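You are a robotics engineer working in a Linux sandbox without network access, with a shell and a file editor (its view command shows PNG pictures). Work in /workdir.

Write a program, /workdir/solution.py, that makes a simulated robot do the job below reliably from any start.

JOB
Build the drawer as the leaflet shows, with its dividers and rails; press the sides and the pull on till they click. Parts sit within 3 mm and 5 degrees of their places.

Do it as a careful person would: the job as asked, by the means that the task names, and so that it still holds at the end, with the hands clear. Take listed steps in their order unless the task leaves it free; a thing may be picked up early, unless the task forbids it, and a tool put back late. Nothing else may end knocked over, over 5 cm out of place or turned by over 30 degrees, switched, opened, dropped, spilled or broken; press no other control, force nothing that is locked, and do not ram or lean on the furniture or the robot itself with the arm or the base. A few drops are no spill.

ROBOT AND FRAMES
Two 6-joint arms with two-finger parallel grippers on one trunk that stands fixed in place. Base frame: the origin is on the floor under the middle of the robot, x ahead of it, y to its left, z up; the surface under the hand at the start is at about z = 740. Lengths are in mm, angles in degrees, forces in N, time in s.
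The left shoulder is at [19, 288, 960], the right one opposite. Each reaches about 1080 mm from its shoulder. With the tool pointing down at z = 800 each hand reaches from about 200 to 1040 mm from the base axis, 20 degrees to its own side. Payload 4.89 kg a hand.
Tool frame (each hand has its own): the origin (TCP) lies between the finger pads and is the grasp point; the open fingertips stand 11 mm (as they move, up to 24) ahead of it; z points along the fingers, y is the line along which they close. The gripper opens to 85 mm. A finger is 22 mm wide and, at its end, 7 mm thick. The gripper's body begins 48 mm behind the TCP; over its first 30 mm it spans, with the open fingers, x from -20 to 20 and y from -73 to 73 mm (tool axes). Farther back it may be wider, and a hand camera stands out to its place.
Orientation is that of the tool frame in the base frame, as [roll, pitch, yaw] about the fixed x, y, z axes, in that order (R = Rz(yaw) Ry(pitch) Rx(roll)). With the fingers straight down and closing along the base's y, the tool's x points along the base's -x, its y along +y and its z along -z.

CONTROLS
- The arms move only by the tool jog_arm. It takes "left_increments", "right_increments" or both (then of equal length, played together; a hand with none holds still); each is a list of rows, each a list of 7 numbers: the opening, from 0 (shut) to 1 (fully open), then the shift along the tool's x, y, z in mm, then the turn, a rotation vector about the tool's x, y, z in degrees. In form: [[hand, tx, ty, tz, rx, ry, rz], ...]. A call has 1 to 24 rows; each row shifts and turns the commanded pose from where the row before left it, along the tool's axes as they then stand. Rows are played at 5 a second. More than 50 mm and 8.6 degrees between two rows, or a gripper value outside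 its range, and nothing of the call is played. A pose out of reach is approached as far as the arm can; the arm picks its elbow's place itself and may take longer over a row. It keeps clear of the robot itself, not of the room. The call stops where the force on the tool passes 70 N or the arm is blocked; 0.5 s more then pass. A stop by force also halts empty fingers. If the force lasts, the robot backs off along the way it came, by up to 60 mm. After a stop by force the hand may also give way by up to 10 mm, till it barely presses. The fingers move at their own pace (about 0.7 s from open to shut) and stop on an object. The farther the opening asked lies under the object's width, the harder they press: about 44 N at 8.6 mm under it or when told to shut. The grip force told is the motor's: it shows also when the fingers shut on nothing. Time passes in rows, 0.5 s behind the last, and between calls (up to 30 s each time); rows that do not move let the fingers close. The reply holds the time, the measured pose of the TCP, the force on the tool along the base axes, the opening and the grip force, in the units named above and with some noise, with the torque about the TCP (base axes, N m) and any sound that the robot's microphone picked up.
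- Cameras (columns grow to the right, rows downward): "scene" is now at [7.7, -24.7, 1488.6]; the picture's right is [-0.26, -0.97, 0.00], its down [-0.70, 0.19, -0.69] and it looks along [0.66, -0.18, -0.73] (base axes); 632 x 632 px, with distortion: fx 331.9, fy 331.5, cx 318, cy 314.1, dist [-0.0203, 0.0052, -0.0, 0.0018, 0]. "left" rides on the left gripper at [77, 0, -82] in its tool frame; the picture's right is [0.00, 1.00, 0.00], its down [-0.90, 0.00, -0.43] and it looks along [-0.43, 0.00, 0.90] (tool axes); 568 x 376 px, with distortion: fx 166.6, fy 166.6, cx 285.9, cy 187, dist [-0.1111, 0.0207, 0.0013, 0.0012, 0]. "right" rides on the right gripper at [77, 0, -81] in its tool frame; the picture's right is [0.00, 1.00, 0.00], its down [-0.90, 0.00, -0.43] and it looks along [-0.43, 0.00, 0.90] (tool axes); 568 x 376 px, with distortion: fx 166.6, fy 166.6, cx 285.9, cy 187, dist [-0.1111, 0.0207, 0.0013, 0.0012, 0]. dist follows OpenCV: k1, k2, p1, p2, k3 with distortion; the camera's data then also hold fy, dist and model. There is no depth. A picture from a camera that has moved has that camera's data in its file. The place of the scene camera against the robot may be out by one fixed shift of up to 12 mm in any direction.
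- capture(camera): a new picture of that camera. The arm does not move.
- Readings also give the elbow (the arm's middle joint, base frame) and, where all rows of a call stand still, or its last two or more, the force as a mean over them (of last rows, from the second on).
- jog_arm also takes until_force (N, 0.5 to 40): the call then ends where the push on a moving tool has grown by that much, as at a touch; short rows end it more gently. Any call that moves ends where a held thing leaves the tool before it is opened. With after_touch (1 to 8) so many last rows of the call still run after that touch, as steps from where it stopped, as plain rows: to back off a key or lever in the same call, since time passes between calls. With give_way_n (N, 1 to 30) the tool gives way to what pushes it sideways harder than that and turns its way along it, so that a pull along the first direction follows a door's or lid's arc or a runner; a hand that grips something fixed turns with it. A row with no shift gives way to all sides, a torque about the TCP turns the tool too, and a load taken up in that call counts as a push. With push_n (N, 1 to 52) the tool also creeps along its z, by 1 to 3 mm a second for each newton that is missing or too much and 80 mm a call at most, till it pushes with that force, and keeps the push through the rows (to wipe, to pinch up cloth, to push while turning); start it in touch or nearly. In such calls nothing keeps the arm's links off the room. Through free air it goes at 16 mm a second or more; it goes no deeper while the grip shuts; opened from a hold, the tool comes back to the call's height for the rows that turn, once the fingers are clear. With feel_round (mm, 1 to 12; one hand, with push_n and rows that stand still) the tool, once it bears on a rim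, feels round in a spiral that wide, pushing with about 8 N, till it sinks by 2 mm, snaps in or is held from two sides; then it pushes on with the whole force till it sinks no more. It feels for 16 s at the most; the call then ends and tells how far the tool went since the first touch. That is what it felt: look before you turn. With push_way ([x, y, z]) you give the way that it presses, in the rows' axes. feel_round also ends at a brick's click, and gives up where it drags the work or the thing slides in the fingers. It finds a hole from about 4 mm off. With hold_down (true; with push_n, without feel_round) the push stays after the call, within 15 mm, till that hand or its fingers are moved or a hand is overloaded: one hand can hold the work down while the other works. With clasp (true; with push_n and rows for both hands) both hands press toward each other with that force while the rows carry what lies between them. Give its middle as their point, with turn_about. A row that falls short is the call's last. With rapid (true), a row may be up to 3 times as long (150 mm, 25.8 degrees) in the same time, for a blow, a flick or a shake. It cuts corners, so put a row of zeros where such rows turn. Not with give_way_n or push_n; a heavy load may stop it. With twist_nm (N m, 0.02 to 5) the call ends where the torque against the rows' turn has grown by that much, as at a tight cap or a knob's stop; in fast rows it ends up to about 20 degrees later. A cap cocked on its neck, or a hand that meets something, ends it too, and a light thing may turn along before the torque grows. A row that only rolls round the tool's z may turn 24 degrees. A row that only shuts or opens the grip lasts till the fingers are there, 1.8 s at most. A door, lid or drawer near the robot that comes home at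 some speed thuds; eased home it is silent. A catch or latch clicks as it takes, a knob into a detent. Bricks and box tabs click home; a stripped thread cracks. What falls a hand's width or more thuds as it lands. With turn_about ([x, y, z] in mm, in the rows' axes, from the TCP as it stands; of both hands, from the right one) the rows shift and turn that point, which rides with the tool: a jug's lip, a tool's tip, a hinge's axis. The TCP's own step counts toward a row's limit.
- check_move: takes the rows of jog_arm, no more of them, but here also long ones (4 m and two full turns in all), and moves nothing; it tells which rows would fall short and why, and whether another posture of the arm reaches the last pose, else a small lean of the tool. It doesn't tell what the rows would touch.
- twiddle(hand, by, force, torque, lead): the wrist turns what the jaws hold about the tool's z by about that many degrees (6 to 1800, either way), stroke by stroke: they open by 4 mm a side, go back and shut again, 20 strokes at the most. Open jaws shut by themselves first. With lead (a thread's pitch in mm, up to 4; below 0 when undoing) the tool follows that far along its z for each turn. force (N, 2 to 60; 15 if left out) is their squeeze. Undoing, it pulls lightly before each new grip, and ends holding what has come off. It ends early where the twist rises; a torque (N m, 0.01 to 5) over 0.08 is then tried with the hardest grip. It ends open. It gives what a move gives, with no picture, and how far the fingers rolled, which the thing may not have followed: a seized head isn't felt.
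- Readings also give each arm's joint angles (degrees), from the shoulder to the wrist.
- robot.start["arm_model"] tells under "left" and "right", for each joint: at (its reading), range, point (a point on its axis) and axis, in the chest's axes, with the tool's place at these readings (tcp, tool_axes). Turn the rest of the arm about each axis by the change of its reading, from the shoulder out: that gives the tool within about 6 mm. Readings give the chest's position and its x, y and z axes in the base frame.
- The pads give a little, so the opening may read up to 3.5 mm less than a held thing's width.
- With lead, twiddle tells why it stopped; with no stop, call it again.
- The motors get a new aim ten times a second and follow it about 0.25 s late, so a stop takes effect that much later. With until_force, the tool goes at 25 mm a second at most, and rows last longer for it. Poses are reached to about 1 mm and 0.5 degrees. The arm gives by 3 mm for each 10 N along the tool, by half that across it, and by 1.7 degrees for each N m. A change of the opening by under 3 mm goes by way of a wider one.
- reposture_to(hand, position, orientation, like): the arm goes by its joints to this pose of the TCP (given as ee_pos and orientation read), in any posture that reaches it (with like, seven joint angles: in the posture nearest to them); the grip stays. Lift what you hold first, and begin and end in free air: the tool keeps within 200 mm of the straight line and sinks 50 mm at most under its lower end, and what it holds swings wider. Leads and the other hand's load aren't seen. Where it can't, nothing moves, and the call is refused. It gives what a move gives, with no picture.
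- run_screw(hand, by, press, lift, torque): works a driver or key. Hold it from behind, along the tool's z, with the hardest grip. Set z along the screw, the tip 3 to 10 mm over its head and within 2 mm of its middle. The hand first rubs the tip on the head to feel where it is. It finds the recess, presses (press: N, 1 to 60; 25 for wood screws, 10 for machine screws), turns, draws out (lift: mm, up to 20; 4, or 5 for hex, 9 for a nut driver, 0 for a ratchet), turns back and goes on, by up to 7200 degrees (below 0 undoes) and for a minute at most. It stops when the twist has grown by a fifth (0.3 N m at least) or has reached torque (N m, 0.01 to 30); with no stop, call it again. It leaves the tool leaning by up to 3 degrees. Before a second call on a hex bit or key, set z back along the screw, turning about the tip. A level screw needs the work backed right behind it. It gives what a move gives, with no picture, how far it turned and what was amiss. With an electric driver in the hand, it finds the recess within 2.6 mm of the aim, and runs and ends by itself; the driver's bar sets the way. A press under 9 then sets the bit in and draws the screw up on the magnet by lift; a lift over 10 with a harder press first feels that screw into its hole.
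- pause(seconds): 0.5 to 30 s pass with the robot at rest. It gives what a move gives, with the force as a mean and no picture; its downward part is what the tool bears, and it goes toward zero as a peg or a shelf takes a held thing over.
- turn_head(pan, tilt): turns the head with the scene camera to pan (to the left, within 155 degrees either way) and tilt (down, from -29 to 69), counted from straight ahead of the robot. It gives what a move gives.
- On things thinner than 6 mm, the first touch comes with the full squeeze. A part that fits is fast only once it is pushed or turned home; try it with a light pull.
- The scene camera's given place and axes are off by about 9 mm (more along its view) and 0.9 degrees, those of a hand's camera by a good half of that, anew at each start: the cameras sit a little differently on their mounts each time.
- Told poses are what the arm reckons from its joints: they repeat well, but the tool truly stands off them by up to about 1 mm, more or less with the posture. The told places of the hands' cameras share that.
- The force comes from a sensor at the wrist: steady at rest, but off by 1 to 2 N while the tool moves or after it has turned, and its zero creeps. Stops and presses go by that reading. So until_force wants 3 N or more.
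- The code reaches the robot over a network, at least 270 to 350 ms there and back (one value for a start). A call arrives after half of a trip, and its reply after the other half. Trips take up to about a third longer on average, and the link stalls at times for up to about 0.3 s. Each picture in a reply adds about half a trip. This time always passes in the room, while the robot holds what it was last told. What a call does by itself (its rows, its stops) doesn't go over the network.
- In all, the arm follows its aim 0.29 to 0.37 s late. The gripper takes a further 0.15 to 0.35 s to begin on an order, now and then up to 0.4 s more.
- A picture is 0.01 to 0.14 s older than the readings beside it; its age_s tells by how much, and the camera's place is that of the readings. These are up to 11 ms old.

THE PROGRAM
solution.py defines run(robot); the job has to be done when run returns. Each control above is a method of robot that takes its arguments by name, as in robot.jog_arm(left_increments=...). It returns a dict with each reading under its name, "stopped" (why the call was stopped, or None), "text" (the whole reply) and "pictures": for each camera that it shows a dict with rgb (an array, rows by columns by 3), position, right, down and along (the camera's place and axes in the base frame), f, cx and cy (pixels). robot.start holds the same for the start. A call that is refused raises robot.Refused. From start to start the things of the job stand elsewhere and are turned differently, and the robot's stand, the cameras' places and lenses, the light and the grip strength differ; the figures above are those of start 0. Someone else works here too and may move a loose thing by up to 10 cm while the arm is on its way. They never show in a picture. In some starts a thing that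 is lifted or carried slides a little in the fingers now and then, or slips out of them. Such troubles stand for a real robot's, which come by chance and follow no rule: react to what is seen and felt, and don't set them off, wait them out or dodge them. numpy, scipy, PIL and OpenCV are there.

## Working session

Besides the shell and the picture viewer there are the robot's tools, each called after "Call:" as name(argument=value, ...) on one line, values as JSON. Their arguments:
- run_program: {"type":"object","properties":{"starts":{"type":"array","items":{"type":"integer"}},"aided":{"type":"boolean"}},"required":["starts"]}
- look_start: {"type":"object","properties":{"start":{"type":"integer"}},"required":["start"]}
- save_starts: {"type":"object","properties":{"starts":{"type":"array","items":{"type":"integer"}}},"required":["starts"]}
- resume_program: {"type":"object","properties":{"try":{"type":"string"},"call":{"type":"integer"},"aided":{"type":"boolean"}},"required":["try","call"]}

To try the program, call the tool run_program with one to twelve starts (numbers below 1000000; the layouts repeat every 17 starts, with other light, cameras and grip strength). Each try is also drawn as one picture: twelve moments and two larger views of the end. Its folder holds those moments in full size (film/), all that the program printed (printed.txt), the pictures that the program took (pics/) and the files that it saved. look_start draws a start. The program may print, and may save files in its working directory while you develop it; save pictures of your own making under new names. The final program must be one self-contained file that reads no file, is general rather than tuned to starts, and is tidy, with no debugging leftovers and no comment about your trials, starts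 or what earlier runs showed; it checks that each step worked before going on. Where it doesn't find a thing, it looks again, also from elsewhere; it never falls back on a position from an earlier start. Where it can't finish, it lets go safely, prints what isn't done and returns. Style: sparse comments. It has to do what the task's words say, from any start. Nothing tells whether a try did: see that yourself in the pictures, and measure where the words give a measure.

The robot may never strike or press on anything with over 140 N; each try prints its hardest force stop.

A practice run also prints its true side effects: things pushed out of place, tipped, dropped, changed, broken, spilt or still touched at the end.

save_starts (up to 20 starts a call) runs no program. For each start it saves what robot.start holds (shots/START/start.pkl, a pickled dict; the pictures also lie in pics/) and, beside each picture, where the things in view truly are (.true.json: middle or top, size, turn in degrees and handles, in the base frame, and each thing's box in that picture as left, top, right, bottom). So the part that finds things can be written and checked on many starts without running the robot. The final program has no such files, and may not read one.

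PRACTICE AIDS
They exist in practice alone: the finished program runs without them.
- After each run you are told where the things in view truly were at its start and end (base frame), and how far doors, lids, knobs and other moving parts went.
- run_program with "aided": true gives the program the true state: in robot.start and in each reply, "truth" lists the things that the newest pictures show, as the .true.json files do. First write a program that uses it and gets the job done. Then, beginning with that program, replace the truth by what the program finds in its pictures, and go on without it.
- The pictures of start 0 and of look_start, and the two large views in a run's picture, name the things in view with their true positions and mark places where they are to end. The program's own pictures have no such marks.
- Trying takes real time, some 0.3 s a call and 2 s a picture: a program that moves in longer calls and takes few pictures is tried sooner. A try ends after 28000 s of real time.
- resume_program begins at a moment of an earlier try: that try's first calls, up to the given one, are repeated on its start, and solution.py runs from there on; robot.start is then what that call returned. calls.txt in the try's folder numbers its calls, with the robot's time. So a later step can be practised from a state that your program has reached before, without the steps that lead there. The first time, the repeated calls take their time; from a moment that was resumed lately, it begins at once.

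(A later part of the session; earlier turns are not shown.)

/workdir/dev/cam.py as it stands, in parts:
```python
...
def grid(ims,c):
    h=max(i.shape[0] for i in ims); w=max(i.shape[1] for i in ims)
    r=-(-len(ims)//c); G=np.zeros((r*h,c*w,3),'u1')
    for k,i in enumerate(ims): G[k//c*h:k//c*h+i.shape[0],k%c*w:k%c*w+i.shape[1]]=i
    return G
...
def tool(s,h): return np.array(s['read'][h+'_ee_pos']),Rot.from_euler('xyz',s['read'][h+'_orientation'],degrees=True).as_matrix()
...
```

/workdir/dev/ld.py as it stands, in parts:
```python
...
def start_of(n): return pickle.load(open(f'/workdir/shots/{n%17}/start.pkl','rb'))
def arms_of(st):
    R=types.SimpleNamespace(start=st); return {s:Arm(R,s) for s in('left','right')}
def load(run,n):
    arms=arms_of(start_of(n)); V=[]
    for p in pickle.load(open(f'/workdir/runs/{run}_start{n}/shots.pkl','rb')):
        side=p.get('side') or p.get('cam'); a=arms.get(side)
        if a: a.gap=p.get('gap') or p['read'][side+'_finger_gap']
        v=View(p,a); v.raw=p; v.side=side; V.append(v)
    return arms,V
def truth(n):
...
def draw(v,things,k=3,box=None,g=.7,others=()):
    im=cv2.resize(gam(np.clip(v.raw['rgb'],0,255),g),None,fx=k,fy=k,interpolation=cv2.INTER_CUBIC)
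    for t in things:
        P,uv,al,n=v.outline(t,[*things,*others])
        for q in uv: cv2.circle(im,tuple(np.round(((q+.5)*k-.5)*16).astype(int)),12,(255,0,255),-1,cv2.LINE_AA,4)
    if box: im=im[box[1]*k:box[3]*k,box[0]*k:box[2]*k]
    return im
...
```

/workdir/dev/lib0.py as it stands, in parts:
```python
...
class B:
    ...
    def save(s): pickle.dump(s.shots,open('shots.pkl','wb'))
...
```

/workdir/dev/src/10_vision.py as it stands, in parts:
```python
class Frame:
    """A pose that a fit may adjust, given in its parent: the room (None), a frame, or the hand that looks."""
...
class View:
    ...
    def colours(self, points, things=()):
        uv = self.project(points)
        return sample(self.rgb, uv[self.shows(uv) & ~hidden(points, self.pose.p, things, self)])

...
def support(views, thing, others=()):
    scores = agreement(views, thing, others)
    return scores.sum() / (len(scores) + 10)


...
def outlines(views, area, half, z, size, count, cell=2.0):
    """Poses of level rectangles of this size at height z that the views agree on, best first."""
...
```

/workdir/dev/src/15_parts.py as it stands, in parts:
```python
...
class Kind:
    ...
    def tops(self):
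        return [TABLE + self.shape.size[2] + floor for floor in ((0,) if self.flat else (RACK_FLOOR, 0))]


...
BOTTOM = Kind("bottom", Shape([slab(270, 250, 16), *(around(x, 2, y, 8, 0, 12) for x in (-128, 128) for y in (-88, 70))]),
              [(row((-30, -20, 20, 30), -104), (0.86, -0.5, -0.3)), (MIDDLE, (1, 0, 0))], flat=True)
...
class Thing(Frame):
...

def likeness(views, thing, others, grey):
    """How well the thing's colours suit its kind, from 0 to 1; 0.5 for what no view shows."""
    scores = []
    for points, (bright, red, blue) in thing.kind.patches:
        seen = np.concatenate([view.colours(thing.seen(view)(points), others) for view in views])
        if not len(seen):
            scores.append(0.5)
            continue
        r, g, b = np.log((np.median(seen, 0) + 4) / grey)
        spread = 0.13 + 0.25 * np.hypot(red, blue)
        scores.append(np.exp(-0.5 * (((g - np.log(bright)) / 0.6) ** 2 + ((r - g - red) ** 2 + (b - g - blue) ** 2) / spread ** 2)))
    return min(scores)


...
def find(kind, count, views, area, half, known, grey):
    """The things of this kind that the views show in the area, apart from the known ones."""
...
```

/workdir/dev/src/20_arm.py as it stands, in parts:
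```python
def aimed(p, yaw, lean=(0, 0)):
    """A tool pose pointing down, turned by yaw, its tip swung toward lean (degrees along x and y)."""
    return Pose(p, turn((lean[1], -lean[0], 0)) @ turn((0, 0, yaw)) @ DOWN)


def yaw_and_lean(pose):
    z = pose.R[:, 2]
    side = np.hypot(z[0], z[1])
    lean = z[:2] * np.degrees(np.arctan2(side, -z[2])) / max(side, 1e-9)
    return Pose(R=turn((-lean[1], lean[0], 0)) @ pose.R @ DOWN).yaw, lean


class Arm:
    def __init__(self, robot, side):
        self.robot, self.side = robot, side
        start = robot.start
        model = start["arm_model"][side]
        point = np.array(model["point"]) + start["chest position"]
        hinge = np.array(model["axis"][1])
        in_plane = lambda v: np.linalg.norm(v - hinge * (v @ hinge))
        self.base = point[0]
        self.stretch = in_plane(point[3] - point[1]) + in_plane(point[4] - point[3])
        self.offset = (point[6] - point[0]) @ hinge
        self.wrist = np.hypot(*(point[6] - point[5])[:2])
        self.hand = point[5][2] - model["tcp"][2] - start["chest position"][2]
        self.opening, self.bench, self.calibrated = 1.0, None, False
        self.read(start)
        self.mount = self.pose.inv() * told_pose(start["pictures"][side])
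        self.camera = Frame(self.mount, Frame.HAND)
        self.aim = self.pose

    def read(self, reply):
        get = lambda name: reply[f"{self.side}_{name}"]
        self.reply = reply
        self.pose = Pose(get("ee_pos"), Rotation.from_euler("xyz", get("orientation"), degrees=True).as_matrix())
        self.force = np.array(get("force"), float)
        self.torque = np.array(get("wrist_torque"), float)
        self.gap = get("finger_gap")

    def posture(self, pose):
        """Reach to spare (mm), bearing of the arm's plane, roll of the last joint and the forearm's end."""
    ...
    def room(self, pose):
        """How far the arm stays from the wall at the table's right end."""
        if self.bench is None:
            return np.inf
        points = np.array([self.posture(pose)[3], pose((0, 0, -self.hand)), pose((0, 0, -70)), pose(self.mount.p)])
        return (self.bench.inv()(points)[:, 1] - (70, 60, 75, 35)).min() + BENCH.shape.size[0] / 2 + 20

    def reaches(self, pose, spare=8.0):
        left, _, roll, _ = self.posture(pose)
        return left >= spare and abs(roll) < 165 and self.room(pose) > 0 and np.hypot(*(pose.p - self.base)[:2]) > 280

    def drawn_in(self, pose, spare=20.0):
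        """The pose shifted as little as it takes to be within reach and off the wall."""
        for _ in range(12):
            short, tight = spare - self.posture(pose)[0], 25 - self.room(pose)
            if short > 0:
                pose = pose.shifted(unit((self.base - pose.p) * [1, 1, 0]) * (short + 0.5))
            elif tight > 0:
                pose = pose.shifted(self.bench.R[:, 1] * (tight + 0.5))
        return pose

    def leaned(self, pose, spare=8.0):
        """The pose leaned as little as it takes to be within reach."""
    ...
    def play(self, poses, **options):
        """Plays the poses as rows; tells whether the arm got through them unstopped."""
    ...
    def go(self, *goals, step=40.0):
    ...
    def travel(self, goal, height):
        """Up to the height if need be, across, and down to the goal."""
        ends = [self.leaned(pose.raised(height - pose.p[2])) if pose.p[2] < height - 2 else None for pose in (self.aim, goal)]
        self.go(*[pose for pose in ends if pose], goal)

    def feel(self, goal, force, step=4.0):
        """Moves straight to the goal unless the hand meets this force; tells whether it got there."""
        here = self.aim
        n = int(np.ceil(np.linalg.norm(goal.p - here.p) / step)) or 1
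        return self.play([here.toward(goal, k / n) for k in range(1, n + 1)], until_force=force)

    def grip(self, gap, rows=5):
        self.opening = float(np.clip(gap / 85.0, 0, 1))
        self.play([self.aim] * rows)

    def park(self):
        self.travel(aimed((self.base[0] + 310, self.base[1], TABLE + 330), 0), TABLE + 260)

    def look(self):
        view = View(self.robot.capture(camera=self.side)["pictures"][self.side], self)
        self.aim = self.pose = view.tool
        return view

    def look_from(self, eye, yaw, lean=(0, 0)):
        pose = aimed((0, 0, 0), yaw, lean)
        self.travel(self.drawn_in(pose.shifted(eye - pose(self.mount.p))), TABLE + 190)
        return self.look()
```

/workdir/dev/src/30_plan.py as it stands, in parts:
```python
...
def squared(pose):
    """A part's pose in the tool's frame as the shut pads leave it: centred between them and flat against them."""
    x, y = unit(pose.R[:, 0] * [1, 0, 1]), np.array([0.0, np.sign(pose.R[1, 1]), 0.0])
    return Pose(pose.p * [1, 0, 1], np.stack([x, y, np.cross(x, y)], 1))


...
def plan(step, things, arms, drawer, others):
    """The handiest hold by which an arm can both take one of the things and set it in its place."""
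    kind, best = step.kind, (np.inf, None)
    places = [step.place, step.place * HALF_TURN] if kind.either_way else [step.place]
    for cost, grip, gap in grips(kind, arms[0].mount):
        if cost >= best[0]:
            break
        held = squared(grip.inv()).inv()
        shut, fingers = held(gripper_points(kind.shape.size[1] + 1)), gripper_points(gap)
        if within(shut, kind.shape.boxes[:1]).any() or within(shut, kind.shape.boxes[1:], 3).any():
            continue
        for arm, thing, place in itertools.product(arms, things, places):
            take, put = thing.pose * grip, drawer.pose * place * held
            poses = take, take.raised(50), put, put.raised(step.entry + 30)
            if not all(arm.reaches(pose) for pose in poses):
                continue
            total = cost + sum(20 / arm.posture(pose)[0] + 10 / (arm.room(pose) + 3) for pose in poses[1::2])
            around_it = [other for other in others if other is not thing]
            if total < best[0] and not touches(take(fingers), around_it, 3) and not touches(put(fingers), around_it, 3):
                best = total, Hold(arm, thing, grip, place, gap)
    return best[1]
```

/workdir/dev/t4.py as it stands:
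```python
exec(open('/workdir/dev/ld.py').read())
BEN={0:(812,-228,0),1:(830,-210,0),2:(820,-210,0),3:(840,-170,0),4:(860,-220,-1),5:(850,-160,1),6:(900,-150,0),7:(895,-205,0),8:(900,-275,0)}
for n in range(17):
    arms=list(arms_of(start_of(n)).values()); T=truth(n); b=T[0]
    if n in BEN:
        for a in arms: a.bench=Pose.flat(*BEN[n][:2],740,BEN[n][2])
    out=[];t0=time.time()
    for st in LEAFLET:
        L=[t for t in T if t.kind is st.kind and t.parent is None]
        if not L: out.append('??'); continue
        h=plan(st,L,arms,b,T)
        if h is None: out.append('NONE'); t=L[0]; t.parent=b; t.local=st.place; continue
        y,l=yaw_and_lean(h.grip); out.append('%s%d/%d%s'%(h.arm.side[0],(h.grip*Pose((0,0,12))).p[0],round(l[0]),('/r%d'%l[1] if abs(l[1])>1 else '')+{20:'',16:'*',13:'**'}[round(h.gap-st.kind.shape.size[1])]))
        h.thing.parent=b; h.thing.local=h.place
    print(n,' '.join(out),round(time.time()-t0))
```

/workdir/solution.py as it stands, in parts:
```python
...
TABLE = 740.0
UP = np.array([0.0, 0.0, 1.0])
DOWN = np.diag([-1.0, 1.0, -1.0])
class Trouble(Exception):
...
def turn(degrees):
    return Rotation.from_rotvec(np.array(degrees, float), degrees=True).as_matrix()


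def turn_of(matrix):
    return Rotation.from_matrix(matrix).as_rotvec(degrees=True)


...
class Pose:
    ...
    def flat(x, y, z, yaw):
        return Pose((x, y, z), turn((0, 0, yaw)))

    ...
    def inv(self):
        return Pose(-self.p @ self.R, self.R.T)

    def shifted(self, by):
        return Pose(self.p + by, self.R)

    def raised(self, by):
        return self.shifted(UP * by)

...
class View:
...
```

```bash
cd /workdir && python3 - <<'EOF'
p='dev/src/20_arm.py'; s=open(p).read()
a=s.index("    def reaches("); b=s.index("    def drawn_in(")
s=s[:a]+'''    def strain(self, pose):
        """Grows as the pose nears the end of the reach, the wrist's stop or the wall; infinite beyond them."""
        spare, _, roll, _ = self.posture(pose)
        room = self.room(pose)
        if spare < 8 or abs(roll) > 172 or room < 0 or np.hypot(*(pose.p - self.base)[:2]) < 280:
            return np.inf
        return 10 / spare + 2 / (173 - abs(roll)) + 10 / (room + 3)

'''+s[b:]
open(p,'w').write(s)
p='dev/src/30_plan.py'; s=open(p).read()
s=s.replace('''            poses = take, take.raised(50), put, put.raised(step.entry + 30)
            if not all(arm.reaches(pose) for pose in poses):
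                continue
            total = cost + sum(20 / arm.posture(pose)[0] + 10 / (arm.room(pose) + 3) for pose in poses[1::2])
''','''            total = cost + sum(arm.strain(pose) for pose in (take, take.raised(50), put, put.raised(step.entry + 30)))
''')
open(p,'w').write(s)
EOF
cat > dev/src/40_job.py <<'EOF'


LEVEL = (10, 10, 0, 0, 0, 3)
SWAY = (0.4, 0.4, 0.6, 0.06, 0.06, 0.06)


class Job:
    def __init__(self, robot):
        self.robot = robot
        self.arms = [Arm(robot, side) for side in ("left", "right")]
        self.active = self.bench = self.drawer = self.grey = None
        self.loose, self.built = [], []
        self.todo = list(LEAFLET)

    @property
    def assembly(self):
        return [self.drawer, *self.built]

    @property
    def standing(self):
        return self.assembly + [thing for thing in self.loose if thing.parent is None]

    def height(self, hanging=25):
        """Where the hand travels so that what hangs below it clears everything."""
        return max(thing.pose.p[2] for thing in self.standing) + hanging + 25

    def use(self, arm):
        if self.active not in (None, arm):
            self.active.park()
        self.active = arm

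    def shade(self, views, bottom):
        spots = bottom.pose([(x, y, 0) for x in (-80, 0, 80) for y in (-70, -10, 70)])
        seen = np.concatenate([view.colours(spots, self.built) for view in views])
        return np.median(seen, 0) + 4 if len(seen) else np.full(3, 150.0)

    def find_bottom(self, views, area, half, cell):
        ways = [Thing(BOTTOM, pose * Pose.flat(0, 0, 0, yaw)) for yaw in (0, 90, 180, 270)
                for pose in outlines(views, area, half, BOTTOM.tops[0], BOTTOM.shape.size, 12, cell)]
        return next((thing for thing in ways if likeness(views, thing, [], self.shade(views, thing)) > 0.3), None)

    def overview(self):
        for arm in self.arms:
            arm.park()
        view = View(self.robot.capture(camera="scene")["pictures"]["scene"])
        ahead = view.pose.p + view.pose.R[:, 2] * (TABLE - view.pose.p[2]) / view.pose.R[2, 2]
        pose = outlines([view], Pose(ahead), (800, 800), TABLE, BENCH.shape.size, 1, 14.0)[0]
        self.bench = Thing(BENCH, pose if pose.R[:, 1] @ pose.p < 0 else pose * HALF_TURN)
        fit([view], [self.bench], {self.bench: LEVEL}, reaches=(6, 4, 3))
        for arm in self.arms:
            arm.bench = self.bench
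        self.drawer = self.find_bottom([view], self.bench.pose, (500, 340), 5.0)
        if not self.drawer:
            raise Trouble("the drawer's bottom is nowhere to be seen")

    def calibrate(self, arm):
        """Finds how the hand's camera truly sits, from views of the bottom at several turns of the wrist."""
        middle = self.drawer.pose.p
        bearing = arm.posture(aimed(middle, 0))[1]
        axes = turn((0, 0, bearing))
        views = [arm.look_from(middle + axes @ offset, bearing + roll, axes[:2, 0] * lean) for offset, roll, lean in (
            ((-30, 0, 340), 0, 0), ((0, 60, 255), -100, 0), ((30, -70, 370), -140, 0), ((-130, 0, 295), 0, 22),
            ((0, -60, 265), 100, 0), ((-40, 70, 370), 140, 0))]
        bottom = self.find_bottom(views, self.drawer.pose, (230, 230), 3.0)
        if not bottom:
            raise Trouble("the drawer's bottom is not where it was seen")
        fit(views, [bottom], {bottom: LEVEL, arm.camera: (4, 4, 6, 0.5, 0.5, 0.5)}, reaches=(9, 6, 4, 3, 2, 1.5, 1))
        if min(support([view], bottom) for view in views) < 0.45:
            raise Trouble("the views of the bottom disagree")
        self.drawer.local, self.grey = bottom.local, self.shade(views, bottom)
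        return views

    def survey(self, first=False):
        views = []
        for arm, side in zip(self.arms, (1, -1)):
            self.use(arm)
            arm.opening = 1.0
            if first:
                views += self.calibrate(arm)
            for along, depth, height in ((130, -60, 350), (260, 230, 370), (440, 130, 380), (330, 0, 330)):
                views.append(arm.look_from(self.bench.pose((side * along, depth, height)), self.bench.pose.yaw - 90))
        self.loose = []
        for kind in PARTS:
            count = sum(step.kind is kind for step in self.todo)
            if count:
                self.loose += find(kind, count, views, self.bench.pose, (600, 340), self.standing, self.grey)

    def still_there(self, thing, views):
        others = [other for other in self.standing if other is not thing]
        before = thing.pose
        fit(views, [thing], {thing: (4, 4, 0, 0, 0, 1.5)}, others, reaches=(4, 2.5, 1.5, 1))
        return (np.linalg.norm(thing.pose.p - before.p) < 8 and likeness(views, thing, others, self.grey) > 0.05
                and min(support([view], thing, others) for view in views) > 0.3)

    def take(self, hold):
        """Grips the part and lifts it; tells whether it was where it had been seen."""
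        arm, thing = hold.arm, hold.thing
        self.use(arm)
        arm.opening = 1.0
        yaw = yaw_and_lean(thing.pose * hold.grip)[0]
        aside = thing.pose.R[:, 1] * np.sign(thing.pose.R[:, 1] @ (self.bench.pose((0, 340, 0)) - thing.pose.p))
        views = [arm.look_from(thing.pose.p + 60 * aside + turn((0, 0, yaw)) @ (-35, 0, 250), yaw)]
        if not self.still_there(thing, views):
            return False
        arm.opening = hold.gap / 85
        arm.travel((thing.pose * hold.grip).raised(50), self.height())
        views.append(arm.look())
        if not self.still_there(thing, views):
            return False
        above = arm.aim
        if not arm.feel(thing.pose * hold.grip, 10):
            arm.go(above)
            return False
        arm.grip(0, 7)
        if abs(arm.gap - thing.shape.size[1] + 1) > 3.5:
            arm.grip(hold.gap)
            arm.go(above)
            return False
        thing.local, thing.parent = squared(arm.pose.inv() * thing.pose), Frame.HAND
        arm.go(arm.aim.raised(48), step=12)
        return True

    def line_up(self, hold, views):
        """Looks, and gives the pose of the tool at which the held part sits in its place."""
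        arm, thing = hold.arm, hold.thing
        views.append(arm.look())
        sways = {view.hand: SWAY for view in views}
        priors = {view.hand: view.tool for view in views}
        fit(views, self.assembly, {self.drawer: LEVEL, **sways}, [thing], reaches=(4, 2.5, 1.5, 1), priors=priors)
        fit(views[-1:], [thing], {thing: (1.5, 0.6, 0.7, 0.1, 0.3, 0.3)}, reaches=(4, 2.5, 1.5, 1))
        return views[-1].tool * views[-1].hand.local.inv() * self.drawer.pose * hold.place * thing.local.inv()

    def set_in(self, step, hold):
        arm, thing = hold.arm, hold.thing
        seat = self.drawer.pose * hold.place * thing.local.inv()
        height = self.height(thing.shape.size[2])
        aside = hold.place.p * [1, 1, 0] @ self.drawer.pose.R.T
        aside = seat.R[:, 1] * -np.sign(seat.R[:, 1] @ aside + 1e-6) * 50
        arm.travel(arm.leaned(seat.shifted(aside + UP * max(height - seat.p[2], step.entry + 50))), height)
        views = []
        seat = self.line_up(hold, views)
        for lift in (step.entry + 25, step.entry + 7):
            arm.travel(seat.raised(lift), 0 if len(views) > 1 else arm.aim.p[2])
            seat = self.line_up(hold, views)
        for shift in ((0, 0), (0.7, 0), (-0.7, 0), (0, 1), (0, -1), (1.4, 0), (-1.4, 0)):
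            goal = seat.shifted((self.drawer.pose * hold.place).R @ (*shift, 0))
            arm.play([goal.raised(step.entry + 4)])
            arm.feel(goal.raised(-3), 12, 2.5)
            if arm.pose.p[2] - seat.p[2] < 4:
                break
            arm.go(arm.aim.raised(seat.p[2] + step.entry + 7 - arm.aim.p[2]), step=10)
            seat = self.line_up(hold, views[:1])
        else:
            raise Trouble(f"the {thing.kind.name} does not go in")
        for force in (20, 20, 15) if step.clicks else ():
            arm.feel(arm.aim.raised(-10), force, 1.0)
            if "click" in arm.reply["text"]:
                break
        arm.go(arm.aim.raised(0.1))
        arm.grip(hold.gap)
        thing.parent, thing.local = self.drawer, hold.place
        self.loose.remove(thing)
        self.built.append(thing)
        arm.go(arm.aim.raised(50), step=17)
        arm.look()

    def build(self, step):
        for _ in range(3):
            things = [thing for thing in self.loose if thing.kind is step.kind]
            hold = plan(step, things, self.arms, self.drawer, self.standing)
            if hold and self.take(hold):
                return self.set_in(step, hold)
            self.survey()
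        raise Trouble(f"the {step.kind.name} could not be taken")

    def work(self):
        self.overview()
        self.survey(first=True)
        while self.todo:
            self.build(self.todo[0])
            self.todo.pop(0)
        self.active.park()


def run(robot):
    job = Job(robot)
    try:
        job.work()
    except Trouble as trouble:
        print(trouble)
EOF
python3 - <<'EOF'
p='/workdir/dev/src/20_arm.py'; s=open(p).read()
s=s.replace("return (self.bench.inv()(points)[:, 1] - (70","return (self.bench.pose.inv()(points)[:, 0] - (70").replace("self.bench.R[:, 1] * (tight","self.bench.pose.R[:, 0] * (tight")
s=s.replace("self.opening, self.bench, self.calibrated = 1.0, None, False","self.opening, self.bench = 1.0, None")
open(p,'w').write(s)
p='/workdir/dev/t4.py'; s=open(p).read()
s=s.replace("a.bench=Pose.flat(*BEN[n][:2],740,BEN[n][2])","a.bench=Thing(BENCH,Pose.flat(*BEN[n][:2],740,BEN[n][2]+90))"); open(p,'w').write(s)
EOF
cat > dev/src/90_dev.py <<'EOF'


# ---- development logging ----
import pickle, time, traceback, os
np.set_printoptions(suppress=True, precision=2, linewidth=200)
LOG = open('log.txt', 'w'); SHOTS = []; STATE = {'tag': '', 'job': None, 'calls': 0}
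def note(*a): print(*a, file=LOG, flush=True)
def six(P): return np.r_[P.p, turn_of(P.R)]
def xyw(P): return np.r_[P.p, P.yaw].round(1)
class Spy:
    def __init__(s, r): s.r = r; s.start = r.start; s.Refused = r.Refused
    def __getattr__(s, name):
        def call(**k):
            r = getattr(s.r, name)(**k); STATE['calls'] += 1
            if name == 'capture': STATE['pic'] = dict(r['pictures'][k['camera']], side=k['camera'], truth=r.get('truth'), call=STATE['calls'])
            elif name == 'jog_arm':
                h = 'left' if 'left_increments' in k else 'right'; rows = k[h + '_increments']
                extra = [l for l in r['text'].split('\n') if not l.startswith(('left_', 'right_', 'chest', 'head pan', 'time_s'))]
                opts = {a: b for a, b in k.items() if not a.endswith('increments')}
                if opts or r['stopped'] or any(w in r['text'] for w in ('click', 'thud', 'sound', 'reach', 'slid', 'slip')):
                    note('   jog', STATE['calls'], h[0], len(rows), opts, np.array(r[h + '_ee_pos']), 'F', np.array(r[h + '_force']), 'T', np.array(r[h + '_wrist_torque']), 'gap', r[h + '_finger_gap'], ' / '.join(extra)[:260])
            return r
        return call
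_vi = View.__init__
def _view(s, picture, arm=None):
    _vi(s, picture, arm); j = STATE['job']; s.n = len(SHOTS)
    SHOTS.append(dict(STATE['pic'], gap=s.gap, tag=STATE['tag'], mount=arm and (arm.mount.p, arm.mount.R), camera=arm and (arm.camera.local.p, arm.camera.local.R),
                      things=[(t.kind.name, 'hand' if t.parent is Frame.HAND else 'drawer' if t.parent else None, t.local.p, t.local.R) for t in ([j.drawer] if j.drawer else []) + j.built + j.loose]))
View.__init__ = _view
def traced(cls, name, after):
    f = getattr(cls, name)
    def g(*a, **k):
        t0 = time.time(); old = STATE['tag']; STATE['tag'] = name
        try: r = f(*a, **k)
        except Trouble as e: note(name, 'TROUBLE', e); raise
        finally: STATE['tag'] = old
        after(r, time.time() - t0, *a, **k); return r
    setattr(cls, name, g)
exec(open('/workdir/dev/trace.py').read())
_run = run
def run(robot):
    _ji = Job.__init__
    def ji(s, r): STATE['job'] = s; _ji(s, r)
    Job.__init__ = ji; t0 = time.time()
    try: _run(Spy(robot))
    except Exception: note(traceback.format_exc()); print('CRASH', traceback.format_exc()[-600:])
    note('END', STATE['calls'], 'calls', len(SHOTS), 'shots', round(time.time() - t0), 's'); pickle.dump(SHOTS, open('shots.pkl', 'wb'))
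EOF
cat > dev/trace.py <<'EOF'
traced(Job,'overview',lambda r,t,j: note('overview bench',xyw(j.bench.pose),'bottom',xyw(j.drawer.pose),'%.0fs'%t))
traced(Job,'calibrate',lambda r,t,j,a: note('calib',a.side,six(a.mount.inv()*a.camera.local),xyw(j.drawer.pose),np.array([support([v],j.drawer) for v in r]),'%.0fs'%t))
traced(Job,'survey',lambda r,t,j,*a,**k: note('survey','; '.join('%s %s'%(x.kind.name,xyw(x.pose).round().astype(int)) for x in j.loose),'%.0fs'%t))
traced(Job,'still_there',lambda r,t,j,x,V: note('  there',r,'#%d'%V[-1].n,xyw(x.pose),np.array([support([v],x,[o for o in j.standing if o is not x]) for v in V]),'like %.2f'%likeness(V,x,[o for o in j.standing if o is not x],j.grey)))
traced(Job,'take',lambda r,t,j,h: note('take',h.thing.kind.name,r,h.arm.side,'grip',h.grip.p,yaw_and_lean(h.grip),'gap',h.gap,h.arm.gap,'held',six(Pose(R=DOWN)*h.thing.local),'F',h.arm.force,'call',STATE['calls'],'%.0fs'%t))
traced(Job,'line_up',lambda r,t,j,h,V: note('  line #%d'%V[-1].n,'drawer',xyw(j.drawer.pose),'s %.2f %.2f'%(support(V[-1:],j.drawer,[h.thing,*j.built]),support(V[-1:],h.thing)),'held',six(Pose(R=DOWN)*h.thing.local),'sway',six(V[-1].tool.inv()*V[-1].hand.local)[:3],'off',six(r.inv()*V[-1].tool),'seat z %.1f'%r.p[2]))
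traced(Job,'set_in',lambda r,t,j,s,h: note('set',s.kind.name,r,'call',STATE['calls'],'%.0fs'%t))
EOF
cat > dev/mk.sh <<'EOF'
cd /workdir
if [ "$1" = final ]; then cat dev/src/[0-8]*.py > solution.py; else cat dev/src/[0-9]*.py > solution.py; fi
python3 -m py_compile solution.py && wc -l solution.py
EOF
python3 dev/t4.py | grep -n NONE; sh dev/mk.sh
```

```text
3:2 r0/0 r0/0 NONE r-20/0 l-20/0 r-20/0 l-20/0 r-10/0 r-10/0 l20/-8 r0/0 4
924 solution.py
```

Call:
run_program(starts=[0], aided=true)

```text
start 0: the program ran to its end; ended at 36 s after 15 calls; force stops 0; side effects: none; picture: runs/011_start0/film.png
truly, at the start (base frame, mm): drawer bottom middle [690.0, -221.0, 754.0], turned -86.0 degrees; drawer back middle [771.0, -534.0, 799.0], turned -5.0 degrees; drawer front middle [765.0, -596.0, 816.0], turned -5.0 degrees; cross divider middle [671.0, 37.0, 779.0], turned 11.0 degrees; long divider middle [653.0, 128.0, 779.0], turned 11.0 degrees; cross divider middle [662.0, 83.0, 779.0], turned 11.0 degrees; long divider middle [645.0, 173.0, 779.0], turned 11.0 degrees; gallery rail middle [873.0, -65.0, 749.0], turned 171.0 degrees; gallery rail middle [760.0, -407.0, 749.0], turned -91.0 degrees; left drawer side middle [681.0, -15.0, 786.0], turned -79.0 degrees; right drawer side middle [776.0, -469.0, 786.0], turned -95.0 degrees; edge pull middle [873.0, -273.0, 749.0], turned -92.0 degrees; board rack middle [663.0, 81.0, 753.0], turned -79.0 degrees; board rack middle [770.0, -538.0, 753.0], turned -95.0 degrees
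truly, at the end (base frame, mm): drawer bottom middle [690.0, -221.0, 754.0], turned -86.0 degrees; drawer back middle [771.0, -534.0, 799.0], turned -5.0 degrees; drawer front middle [765.0, -596.0, 816.0], turned -5.0 degrees; cross divider middle [671.0, 37.0, 779.0], turned 11.0 degrees; long divider middle [653.0, 128.0, 779.0], turned 11.0 degrees; cross divider middle [662.0, 83.0, 779.0], turned 11.0 degrees; long divider middle [645.0, 173.0, 779.0], turned 11.0 degrees; gallery rail middle [873.0, -65.0, 749.0], turned 171.0 degrees; gallery rail middle [760.0, -407.0, 749.0], turned -91.0 degrees; left drawer side middle [681.0, -15.0, 786.0], turned -79.0 degrees; right drawer side middle [776.0, -469.0, 786.0], turned -95.0 degrees; edge pull middle [873.0, -273.0, 749.0], turned -92.0 degrees; board rack middle [663.0, 81.0, 753.0], turned -79.0 degrees
the views of the bottom disagree
```

```bash
cd /workdir && wc -l dev/src/*; cat runs/011_start0/log.txt; cat >> dev/ld.py <<'EOF'
KINDS={k.name:k for k in (BOTTOM,*PARTS)}
def shots(run,n):
    arms=arms_of(start_of(n)); V=[]; S=pickle.load(open(f'/workdir/runs/{run}_start{n}/shots.pkl','rb'))
    for p in S:
        a=arms.get(p['side'])
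        if a: a.gap=p['gap']; a.mount=Pose(*p['mount']); a.camera.local=Pose(*p['camera'])
        v=View(p,a); v.raw=p; v.side=p['side']; v.tag=p['tag']; V.append(v)
    return arms,V
def things_at(v):
    T=[]
    for name,par,p,R in v.raw['things']:
        t=Thing(KINDS[name],Pose(p,R)); t.parent={'hand':Frame.HAND,'drawer':T[0] if T else None,None:None}[par]; T.append(t)
    return T
EOF
python3 -c "
exec(open('dev/ld.py').read())
arms,V=shots('011',0); b=truth(0)[0]
save('a',grid([draw(v,[b],1) for v in V[1:7]],3))"
```

```text
   65 dev/src/00_head.py
  253 dev/src/10_vision.py
  137 dev/src/15_parts.py
  160 dev/src/20_arm.py
   72 dev/src/30_plan.py
  190 dev/src/40_job.py
   47 dev/src/90_dev.py
  924 total
overview bench [ 812.9 -226.3  740.    89.6] bottom [ 667.8 -230.2  756.   -84.4] 12s
calibrate TROUBLE the views of the bottom disagree
survey TROUBLE the views of the bottom disagree
END 15 calls 7 shots 55 s
```

View /workdir/view/a.png

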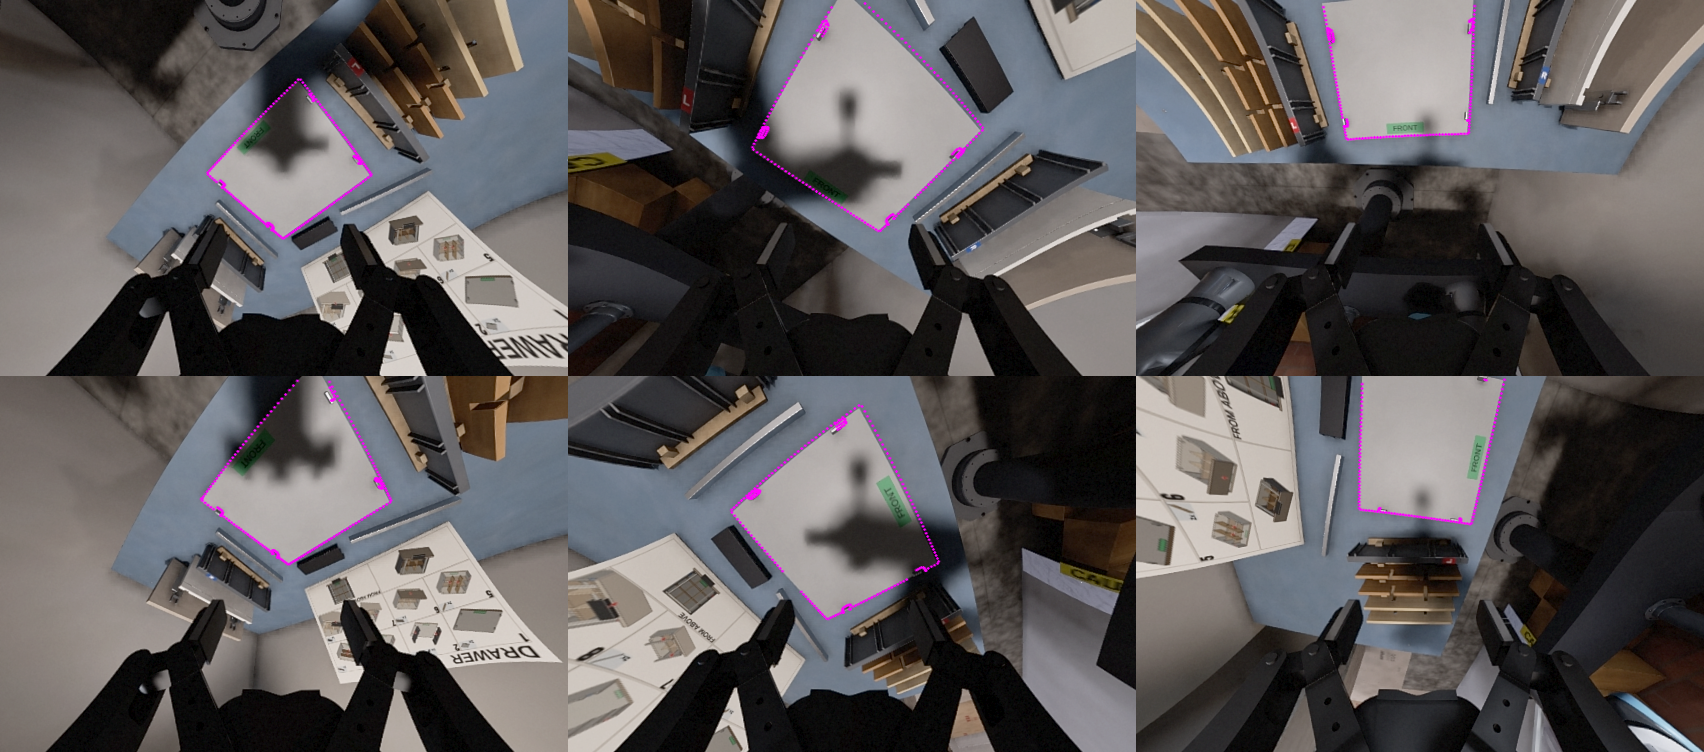

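```bash
cd /workdir && python3 - <<'EOF'
p='dev/src/40_job.py'; s=open(p).read()
a=s.index("    def find_bottom("); b=s.index("    def overview(")
s=s[:a]+'''    def find_bottom(self, view, area, half, cell):
        for pose in outlines([view], area, half, BOTTOM.tops[0], BOTTOM.shape.size, 12, cell):
            ways = [Thing(BOTTOM, pose * Pose.flat(0, 0, 0, yaw)) for yaw in (0, 90, 180, 270)]
            scores = [likeness([view], thing, [], self.shade([view], thing), 0.0) for thing in ways]
            if max(scores) > 0.1:
                return ways[np.argmax(scores)]
        return None

'''+s[b:]
s=s.replace("self.find_bottom([view], self.bench","self.find_bottom(view, self.bench").replace("self.find_bottom(views, self.drawer.pose","self.find_bottom(views[0], self.drawer.pose")
open(p,'w').write(s)
p='dev/src/15_parts.py'; s=open(p).read()
s=s.replace("def likeness(views, thing, others, grey):","def likeness(views, thing, others, grey, unseen=0.5):").replace("scores.append(0.5)","scores.append(unseen)").replace("; 0.5 for what no view shows","")
open(p,'w').write(s)
EOF
cat > dev/t6.py <<'EOF'
exec(open('/workdir/dev/ld.py').read())
for run,n in [('011',0)]+[('010',n) for n in(1,2,3,4,5,6,8)]:
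    arms,V=(shots if run=='011' else load)(run,n); j=Job(types.SimpleNamespace(start=start_of(n))); b=truth(n)[0]
    for W in(V[1:7],V[11:17]):
        if not W: continue
        for v in W[:1]:
            for pose in outlines([v],b.pose,(230,230),756,BOTTOM.shape.size,2,3.):
                ways=[Thing(BOTTOM,pose*Pose.flat(0,0,0,y)) for y in(0,90,180,270)]
                print(n,six(b.pose.inv()*pose)[[0,1,5]],np.array([likeness([v],t,[],j.shade([v],t),0) for t in ways]),end=' | ')
        print()
EOF
python3 dev/t6.py
```

```text
0 [ 4. -2.  0.] [0.11 0.11 0.11 0.11] | 0 [-38.  -2.   0.] [0.04 0.09 0.1  0.11] | 
1 [ -2.   -8.  178.2] [0.09 0.11 0.79 0.1 ] | 1 [ 40.   -8.  178.2] [0.11 0.11 0.42 0.14] | 
1 [1. 1. 0.] [0.67 0.08 0.09 0.1 ] | 1 [-41.   1.   0.] [0.42 0.08 0.1  0.12] | 
2 [-5.  4.  0.] [0.91 0.1  0.1  0.1 ] | 2 [37.  4.  0.] [0.5  0.12 0.09 0.1 ] | 
2 [-2.  1.  0.] [0.95 0.11 0.09 0.11] | 2 [40.  1.  0.] [0.44 0.1  0.1  0.1 ] | 
3 [7. 1. 0.] [0.96 0.09 0.09 0.1 ] | 3 [-38.   1.   0.] [0.52 0.09 0.08 0.11] | 
3 [-5.  4.  0.] [0.74 0.09 0.09 0.1 ] | 3 [-29. -47.   9.] [0.21 0.07 0.15 0.1 ] | 
4 [ 1. -8.  0.] [0.97 0.1  0.1  0.12] | 4 [-47.  -8.  99.] [0.1  0.01 0.12 0.25] | 
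4 [-8.  1.  0.] [0.47 0.04 0.05 0.11] | 4 [  1.  -62.   21.6] [0.03 0.   0.1  0.03] | 
5 [-2.  4.  0.] [0.98 0.11 0.1  0.09] | 5 [-101.   13.    0.] [0.07 0.13 0.1  0.18] | 
5 [-11.   1.   0.] [0.96 0.1  0.1  0.1 ] | 5 [-62.    1.    1.8] [0.34 0.11 0.11 0.13] | 
6 [-5. -2.  0.] [0.9  0.1  0.1  0.11] | 6 [40. -2.  0.] [0.34 0.1  0.1  0.11] | 
6 [-5.  1.  0.] [0.84 0.09 0.11 0.1 ] | 6 [37.  1.  0.] [0.46 0.11 0.09 0.09] | 
8 [  1. -11.   0.] [0.98 0.1  0.11 0.1 ] | 8 [-50. -50.  99.] [0.06 0.05 0.03 0.08] | 
8 [-2. -8.  0.] [0.04 0.07 0.11 0.07] | 8 [ 70. -26.  99.] [0.06 0.   0.06 0.07] | 
```

```bash
cd /workdir && python3 - <<'EOF'
p='dev/src/15_parts.py'; s=open(p).read()
a=s.index("        spread = 0.13"); b=s.index("    return min(scores)")
s=s[:a]+'''        light = g - np.log(bright)
        hue = np.hypot(r - g - red, b - g - blue) / (0.11 + 0.18 * np.hypot(red, blue))
        scores.append(np.exp(-0.5 * (hue ** 2 + max(light / 0.5, -light / 1.2) ** 2)))
'''+s[b:]
open(p,'w').write(s)
p='dev/src/40_job.py'; s=open(p).read()
s=s.replace("def find_bottom(self, view, area, half, cell):\n        for pose in outlines([view],","def find_bottom(self, views, area, half, cell):\n        for pose in outlines(views[:1],")
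s=s.replace("likeness([view], thing, [], self.shade([view], thing), 0.0)","likeness(views, thing, [], self.shade(views, thing), 0.0)").replace("max(scores) > 0.1:","max(scores) > 0.15:")
s=s.replace("self.find_bottom(view, self.bench","self.find_bottom([view], self.bench").replace("self.find_bottom(views[0], self.drawer.pose","self.find_bottom(views, self.drawer.pose")
open(p,'w').write(s)
EOF
cat > dev/t6.py <<'EOF'
exec(open('/workdir/dev/ld.py').read())
for run,n in [('011',0)]+[('010',n) for n in(1,2,3,4,5,6,8)]:
    arms,V=(shots if run=='011' else load)(run,n); j=Job(types.SimpleNamespace(start=start_of(n))); b=truth(n)[0]
    for W in(V[:1],V[1:7],V[11:17]):
        if not W: continue
        t=j.find_bottom(W,b.pose,(230,230),5. if len(W)==1 else 3.)
        print(n,t and six(b.pose.inv()*t.pose)[[0,1,5]].round(),t and round(likeness(W,t,[],j.shade(W,t),0),2),end=' | ')
    print()
EOF
python3 dev/t6.py; sh dev/mk.sh
```

```text
0 [  5. -25.   0.] 0.92 | 0 [ 4. -2.  0.] 0.5 | 
1 [-10.   0.   0.] 0.88 | 1 [-2. -8. -2.] 0.72 | 1 [1. 1. 0.] 0.58 | 
2 [ 10. -10.   0.] 1.0 | 2 [-5.  4.  0.] 0.77 | 2 [-2.  1.  0.] 0.99 | 
3 [ 0. 10.  0.] 0.98 | 3 [7. 1. 0.] 0.89 | 3 [-5.  4.  0.] 0.98 | 
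4 [-20.  -5.   0.] 0.95 | 4 [ 1. -8.  0.] 0.94 | 4 [-8.  1.  0.] 0.98 | 
5 [ -5. -20.   0.] 0.3 | 5 [-2.  4.  0.] 0.8 | 5 [-11.   1.   0.] 0.64 | 
6 [ 5. 15.  0.] 0.95 | 6 [-5. -2.  0.] 0.91 | 6 [-5.  1.  0.] 0.91 | 
8 [ 5. 15.  0.] 0.99 | 8 [  1. -11.   0.] 0.98 | 8 [-2. -8.  0.] 0.69 | 
928 solution.py
```

Call:
run_program(starts=[0], aided=true)

```text
start 0: the program ran to its end; ended at 299 s after 104 calls; force stops 0; side effects: none; picture: runs/012_start0/film.png
truly, at the start (base frame, mm): drawer bottom middle [690.0, -221.0, 754.0], turned -86.0 degrees; drawer back middle [771.0, -534.0, 799.0], turned -5.0 degrees; drawer front middle [765.0, -596.0, 816.0], turned -5.0 degrees; cross divider middle [671.0, 37.0, 779.0], turned 11.0 degrees; long divider middle [653.0, 128.0, 779.0], turned 11.0 degrees; cross divider middle [662.0, 83.0, 779.0], turned 11.0 degrees; long divider middle [645.0, 173.0, 779.0], turned 11.0 degrees; gallery rail middle [873.0, -65.0, 749.0], turned 171.0 degrees; gallery rail middle [760.0, -407.0, 749.0], turned -91.0 degrees; left drawer side middle [681.0, -15.0, 786.0], turned -79.0 degrees; right drawer side middle [776.0, -469.0, 786.0], turned -95.0 degrees; edge pull middle [873.0, -273.0, 749.0], turned -92.0 degrees; board rack middle [663.0, 81.0, 753.0], turned -79.0 degrees; board rack middle [770.0, -538.0, 753.0], turned -95.0 degrees
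truly, at the end (base frame, mm): drawer bottom middle [690.0, -221.0, 754.0], turned -86.0 degrees; drawer back middle [771.0, -534.0, 799.0], turned -5.0 degrees; drawer front middle [765.0, -596.0, 816.0], turned -5.0 degrees; cross divider middle [671.0, 37.0, 779.0], turned 11.0 degrees; long divider middle [653.0, 128.0, 779.0], turned 11.0 degrees; cross divider middle [662.0, 83.0, 779.0], turned 11.0 degrees; long divider middle [645.0, 173.0, 779.0], turned 11.0 degrees; gallery rail middle [873.0, -65.0, 749.0], turned 171.0 degrees; gallery rail middle [760.0, -407.0, 749.0], turned -91.0 degrees; left drawer side middle [681.0, -15.0, 786.0], turned -79.0 degrees; right drawer side middle [776.0, -469.0, 786.0], turned -95.0 degrees; edge pull middle [873.0, -273.0, 749.0], turned -92.0 degrees; board rack middle [770.0, -538.0, 753.0], turned -95.0 degrees; drawer leaflet middle [1055.0, -172.0, 873.0], turned -88.0 degrees
the left side could not be taken
```

```bash
cd /workdir && cut -c1-330 runs/012_start0/log.txt
```

```text
overview bench [ 812.9 -226.3  740.    89.6] bottom [ 667.8 -230.2  756.   -84.4] 11s
calib left [ 2.31 -3.4  -5.1  -0.44  0.03 -0.1 ] [ 689.6 -220.9  756.   -85.8] [0.78 0.7  0.76 0.76 0.73 0.75] 38s
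calib right [ 0.03  5.35  3.16 -0.53 -0.1   0.28] [ 688.7 -220.3  756.   -85.8] [0.71 0.69 0.74 0.75 0.69 0.72] 33s
survey front [ 762 -602  883   -5]; back [ 769 -533  849   -5]; left side [680 -11 824  11]; right side [ 775 -471  824   -5]; cross divider [ 670   38  809 -169]; cross divider [ 661   83  809 -169]; long divider [ 653  128  809 -169]; long divider [ 644  173  809 -169]; pull [ 871 -273  759   88]; rail [ 758 -406  758  179]; r
  there False #21 [679.5 -10.8 824.   10.9] [0.33] like 0.05
take left side False right grip [ 0.  0. -8.] (0.0, array([0., 0.])) gap 34.0 85.2 held [-679.53  -10.83 -824.    -17.12 -179.18    0.  ] F [ 0.6 -0.5  0.7] call 46 21s
survey front [ 762 -602  883   -5]; back [ 769 -533  849   -5]; left side [680 -12 824  11]; right side [ 774 -470  824   -5]; cross divider [ 670   38  809 -169]; cross divider [ 662   83  809 -169]; long divider [ 644  173  809 -169]; long divider [ 653  128  809 -169]; pull [ 871 -272  759  -92]; rail [872 -64 758 -99]; rail 
  there False #30 [679.7 -11.  824.   10.9] [0.35] like 0.01
take left side False right grip [ 0.  0. -8.] (0.0, array([0., 0.])) gap 34.0 85.2 held [-679.74  -10.95 -824.    -17.14 -179.18   -0.  ] F [ 0.4 -0.4 -0.4] call 66 25s
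survey front [ 763 -602  883   -5]; back [ 769 -533  849   -5]; left side [680 -11 824  12]; right side [ 774 -470  824   -5]; cross divider [ 670   38  809 -169]; cross divider [ 662   83  809 -169]; long divider [ 644  173  809 -169]; long divider [ 653  128  809 -169]; pull [ 871 -273  759  -92]; rail [872 -65 758 -99]; rail 
  there False #39 [679.7 -10.9 824.   10.9] [0.37] like 0.02
take left side False right grip [ 0.  0. -8.] (0.0, array([0., 0.])) gap 34.0 85.2 held [-679.74  -10.85 -824.    -17.17 -179.18   -0.  ] F [ 0.  -0.2  0.4] call 86 22s
survey front [ 762 -602  883   -5]; back [ 769 -532  849   -5]; left side [679 -11 824  12]; right side [ 775 -471  824   -5]; cross divider [ 670   38  809 -169]; cross divider [ 662   83  809 -169]; long divider [ 644  173  809 -169]; long divider [ 653  128  809 -169]; pull [ 871 -272  759  -92]; rail [ 758 -406  758  179]; r
END 104 calls 48 shots 779 s
```

```bash
cd /workdir && python3 -c "
exec(open('dev/ld.py').read())
arms,V=shots('012',0); v=V[21]; T=things_at(v)
save('a',grid([draw(v,[T[3]],3,(150,0,420,240),others=T),draw(v,[],3,(150,0,420,240))],2))"
```

```text
(no output)
```

View /workdir/view/a.png

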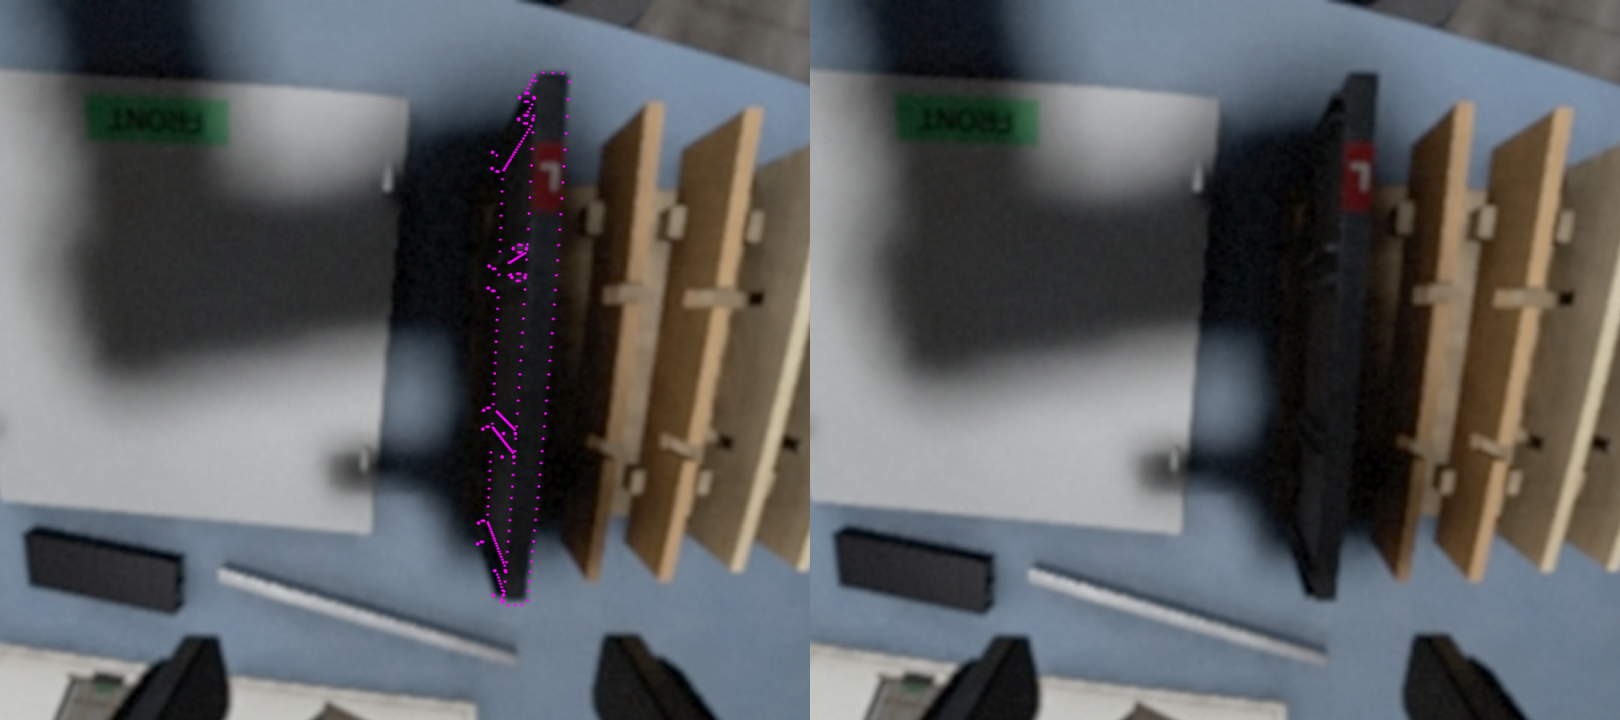

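```bash
cd /workdir; ls -la --time-style=full-iso runs/012_start0/ | awk '{print $7,$9}'; ls -la --time-style=full-iso solution.py | awk '{print $7}'; sed -n '40,50p' runs/012_start0/calls.txt
```

```text
 
06:00:34.076747579 .
05:47:15.696747579 ..
00:00:00.000000000 calls.txt
06:00:34.032747579 film
00:00:00.000000000 film.png
06:00:15.764747579 log.txt
05:58:38.855938523 pics
06:00:15.764747579 printed.txt
06:00:15.804747579 shots.pkl
05:47:15.702514626 solution.py
05:46:51.364747579
40 87.4 s capture
41 89.8 s jog_arm
42 90.1 s capture
43 92.5 s jog_arm
44 92.8 s capture
45 126.6 s jog_arm
46 126.9 s capture
47 131.1 s jog_arm
48 135.5 s jog_arm
49 135.8 s capture
50 137.9 s jog_arm
```

```bash
cd /workdir && python3 - <<'EOF'
p='dev/src/40_job.py'; s=open(p).read()
a=s.index("    def still_there("); b=s.index("        above = arm.aim")
s=s[:a]+'''    def still_there(self, thing, views, fresh, least):
        others = [other for other in self.standing if other is not thing]
        before = thing.pose
        fit(views, [thing], {thing: (4, 4, 0, 0, 0, 1.5)}, others, reaches=(4, 2.5, 1.5, 1))
        return np.linalg.norm(thing.pose.p - before.p) < 8 and max(support([view], thing, others) for view in fresh) > least

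    def take(self, hold):
        """Grips the part and lifts it; tells whether it was where it had been seen."""
        arm, thing = hold.arm, hold.thing
        self.use(arm)
        arm.opening = 1.0
        yaw = yaw_and_lean(thing.pose * hold.grip)[0]
        eyes = [thing.pose.p + turn((0, 0, yaw)) @ (-40, aside, 250) for aside in (-110, 110)]
        views = [arm.look_from(eye, yaw) for eye in sorted(eyes, key=lambda eye: np.linalg.norm(eye - arm.aim.p))]
        if not self.still_there(thing, views, views, 0.38):
            return False
        arm.opening = hold.gap / 85
        arm.travel((thing.pose * hold.grip).raised(50), self.height())
        views.append(arm.look())
        if not self.still_there(thing, views, views[-1:], 0.15):
            return False
'''+s[b:]
open(p,'w').write(s)
p='dev/trace.py'; s=open(p).read()
s=s.replace("lambda r,t,j,x,V: note('  there'","lambda r,t,j,x,V,*a: note('  there'")
open(p,'w').write(s)
p='dev/src/90_dev.py'; s=open(p).read()
s=s.replace("r = getattr(s.r, name)(**k); STATE['calls'] += 1","t0 = time.time(); r = getattr(s.r, name)(**k); STATE['calls'] += 1; STATE[name] = STATE.get(name, 0) + time.time() - t0")
s=s.replace("round(time.time() - t0), 's');","round(time.time() - t0), 's', 'jog %.0f capture %.0f' % (STATE['jog_arm'], STATE['capture']));")
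open(p,'w').write(s)
p='dev/src/40_job.py'; s=open(p).read()
s=s.replace("        for _ in range(3):\n            things = [","        for attempt in range(2):\n            if attempt:\n                self.survey()\n            things = [").replace("                return self.set_in(step, hold)\n            self.survey()\n","                return self.set_in(step, hold)\n")
open(p,'w').write(s)
EOF
sh dev/mk.sh
```

```text
928 solution.py
```

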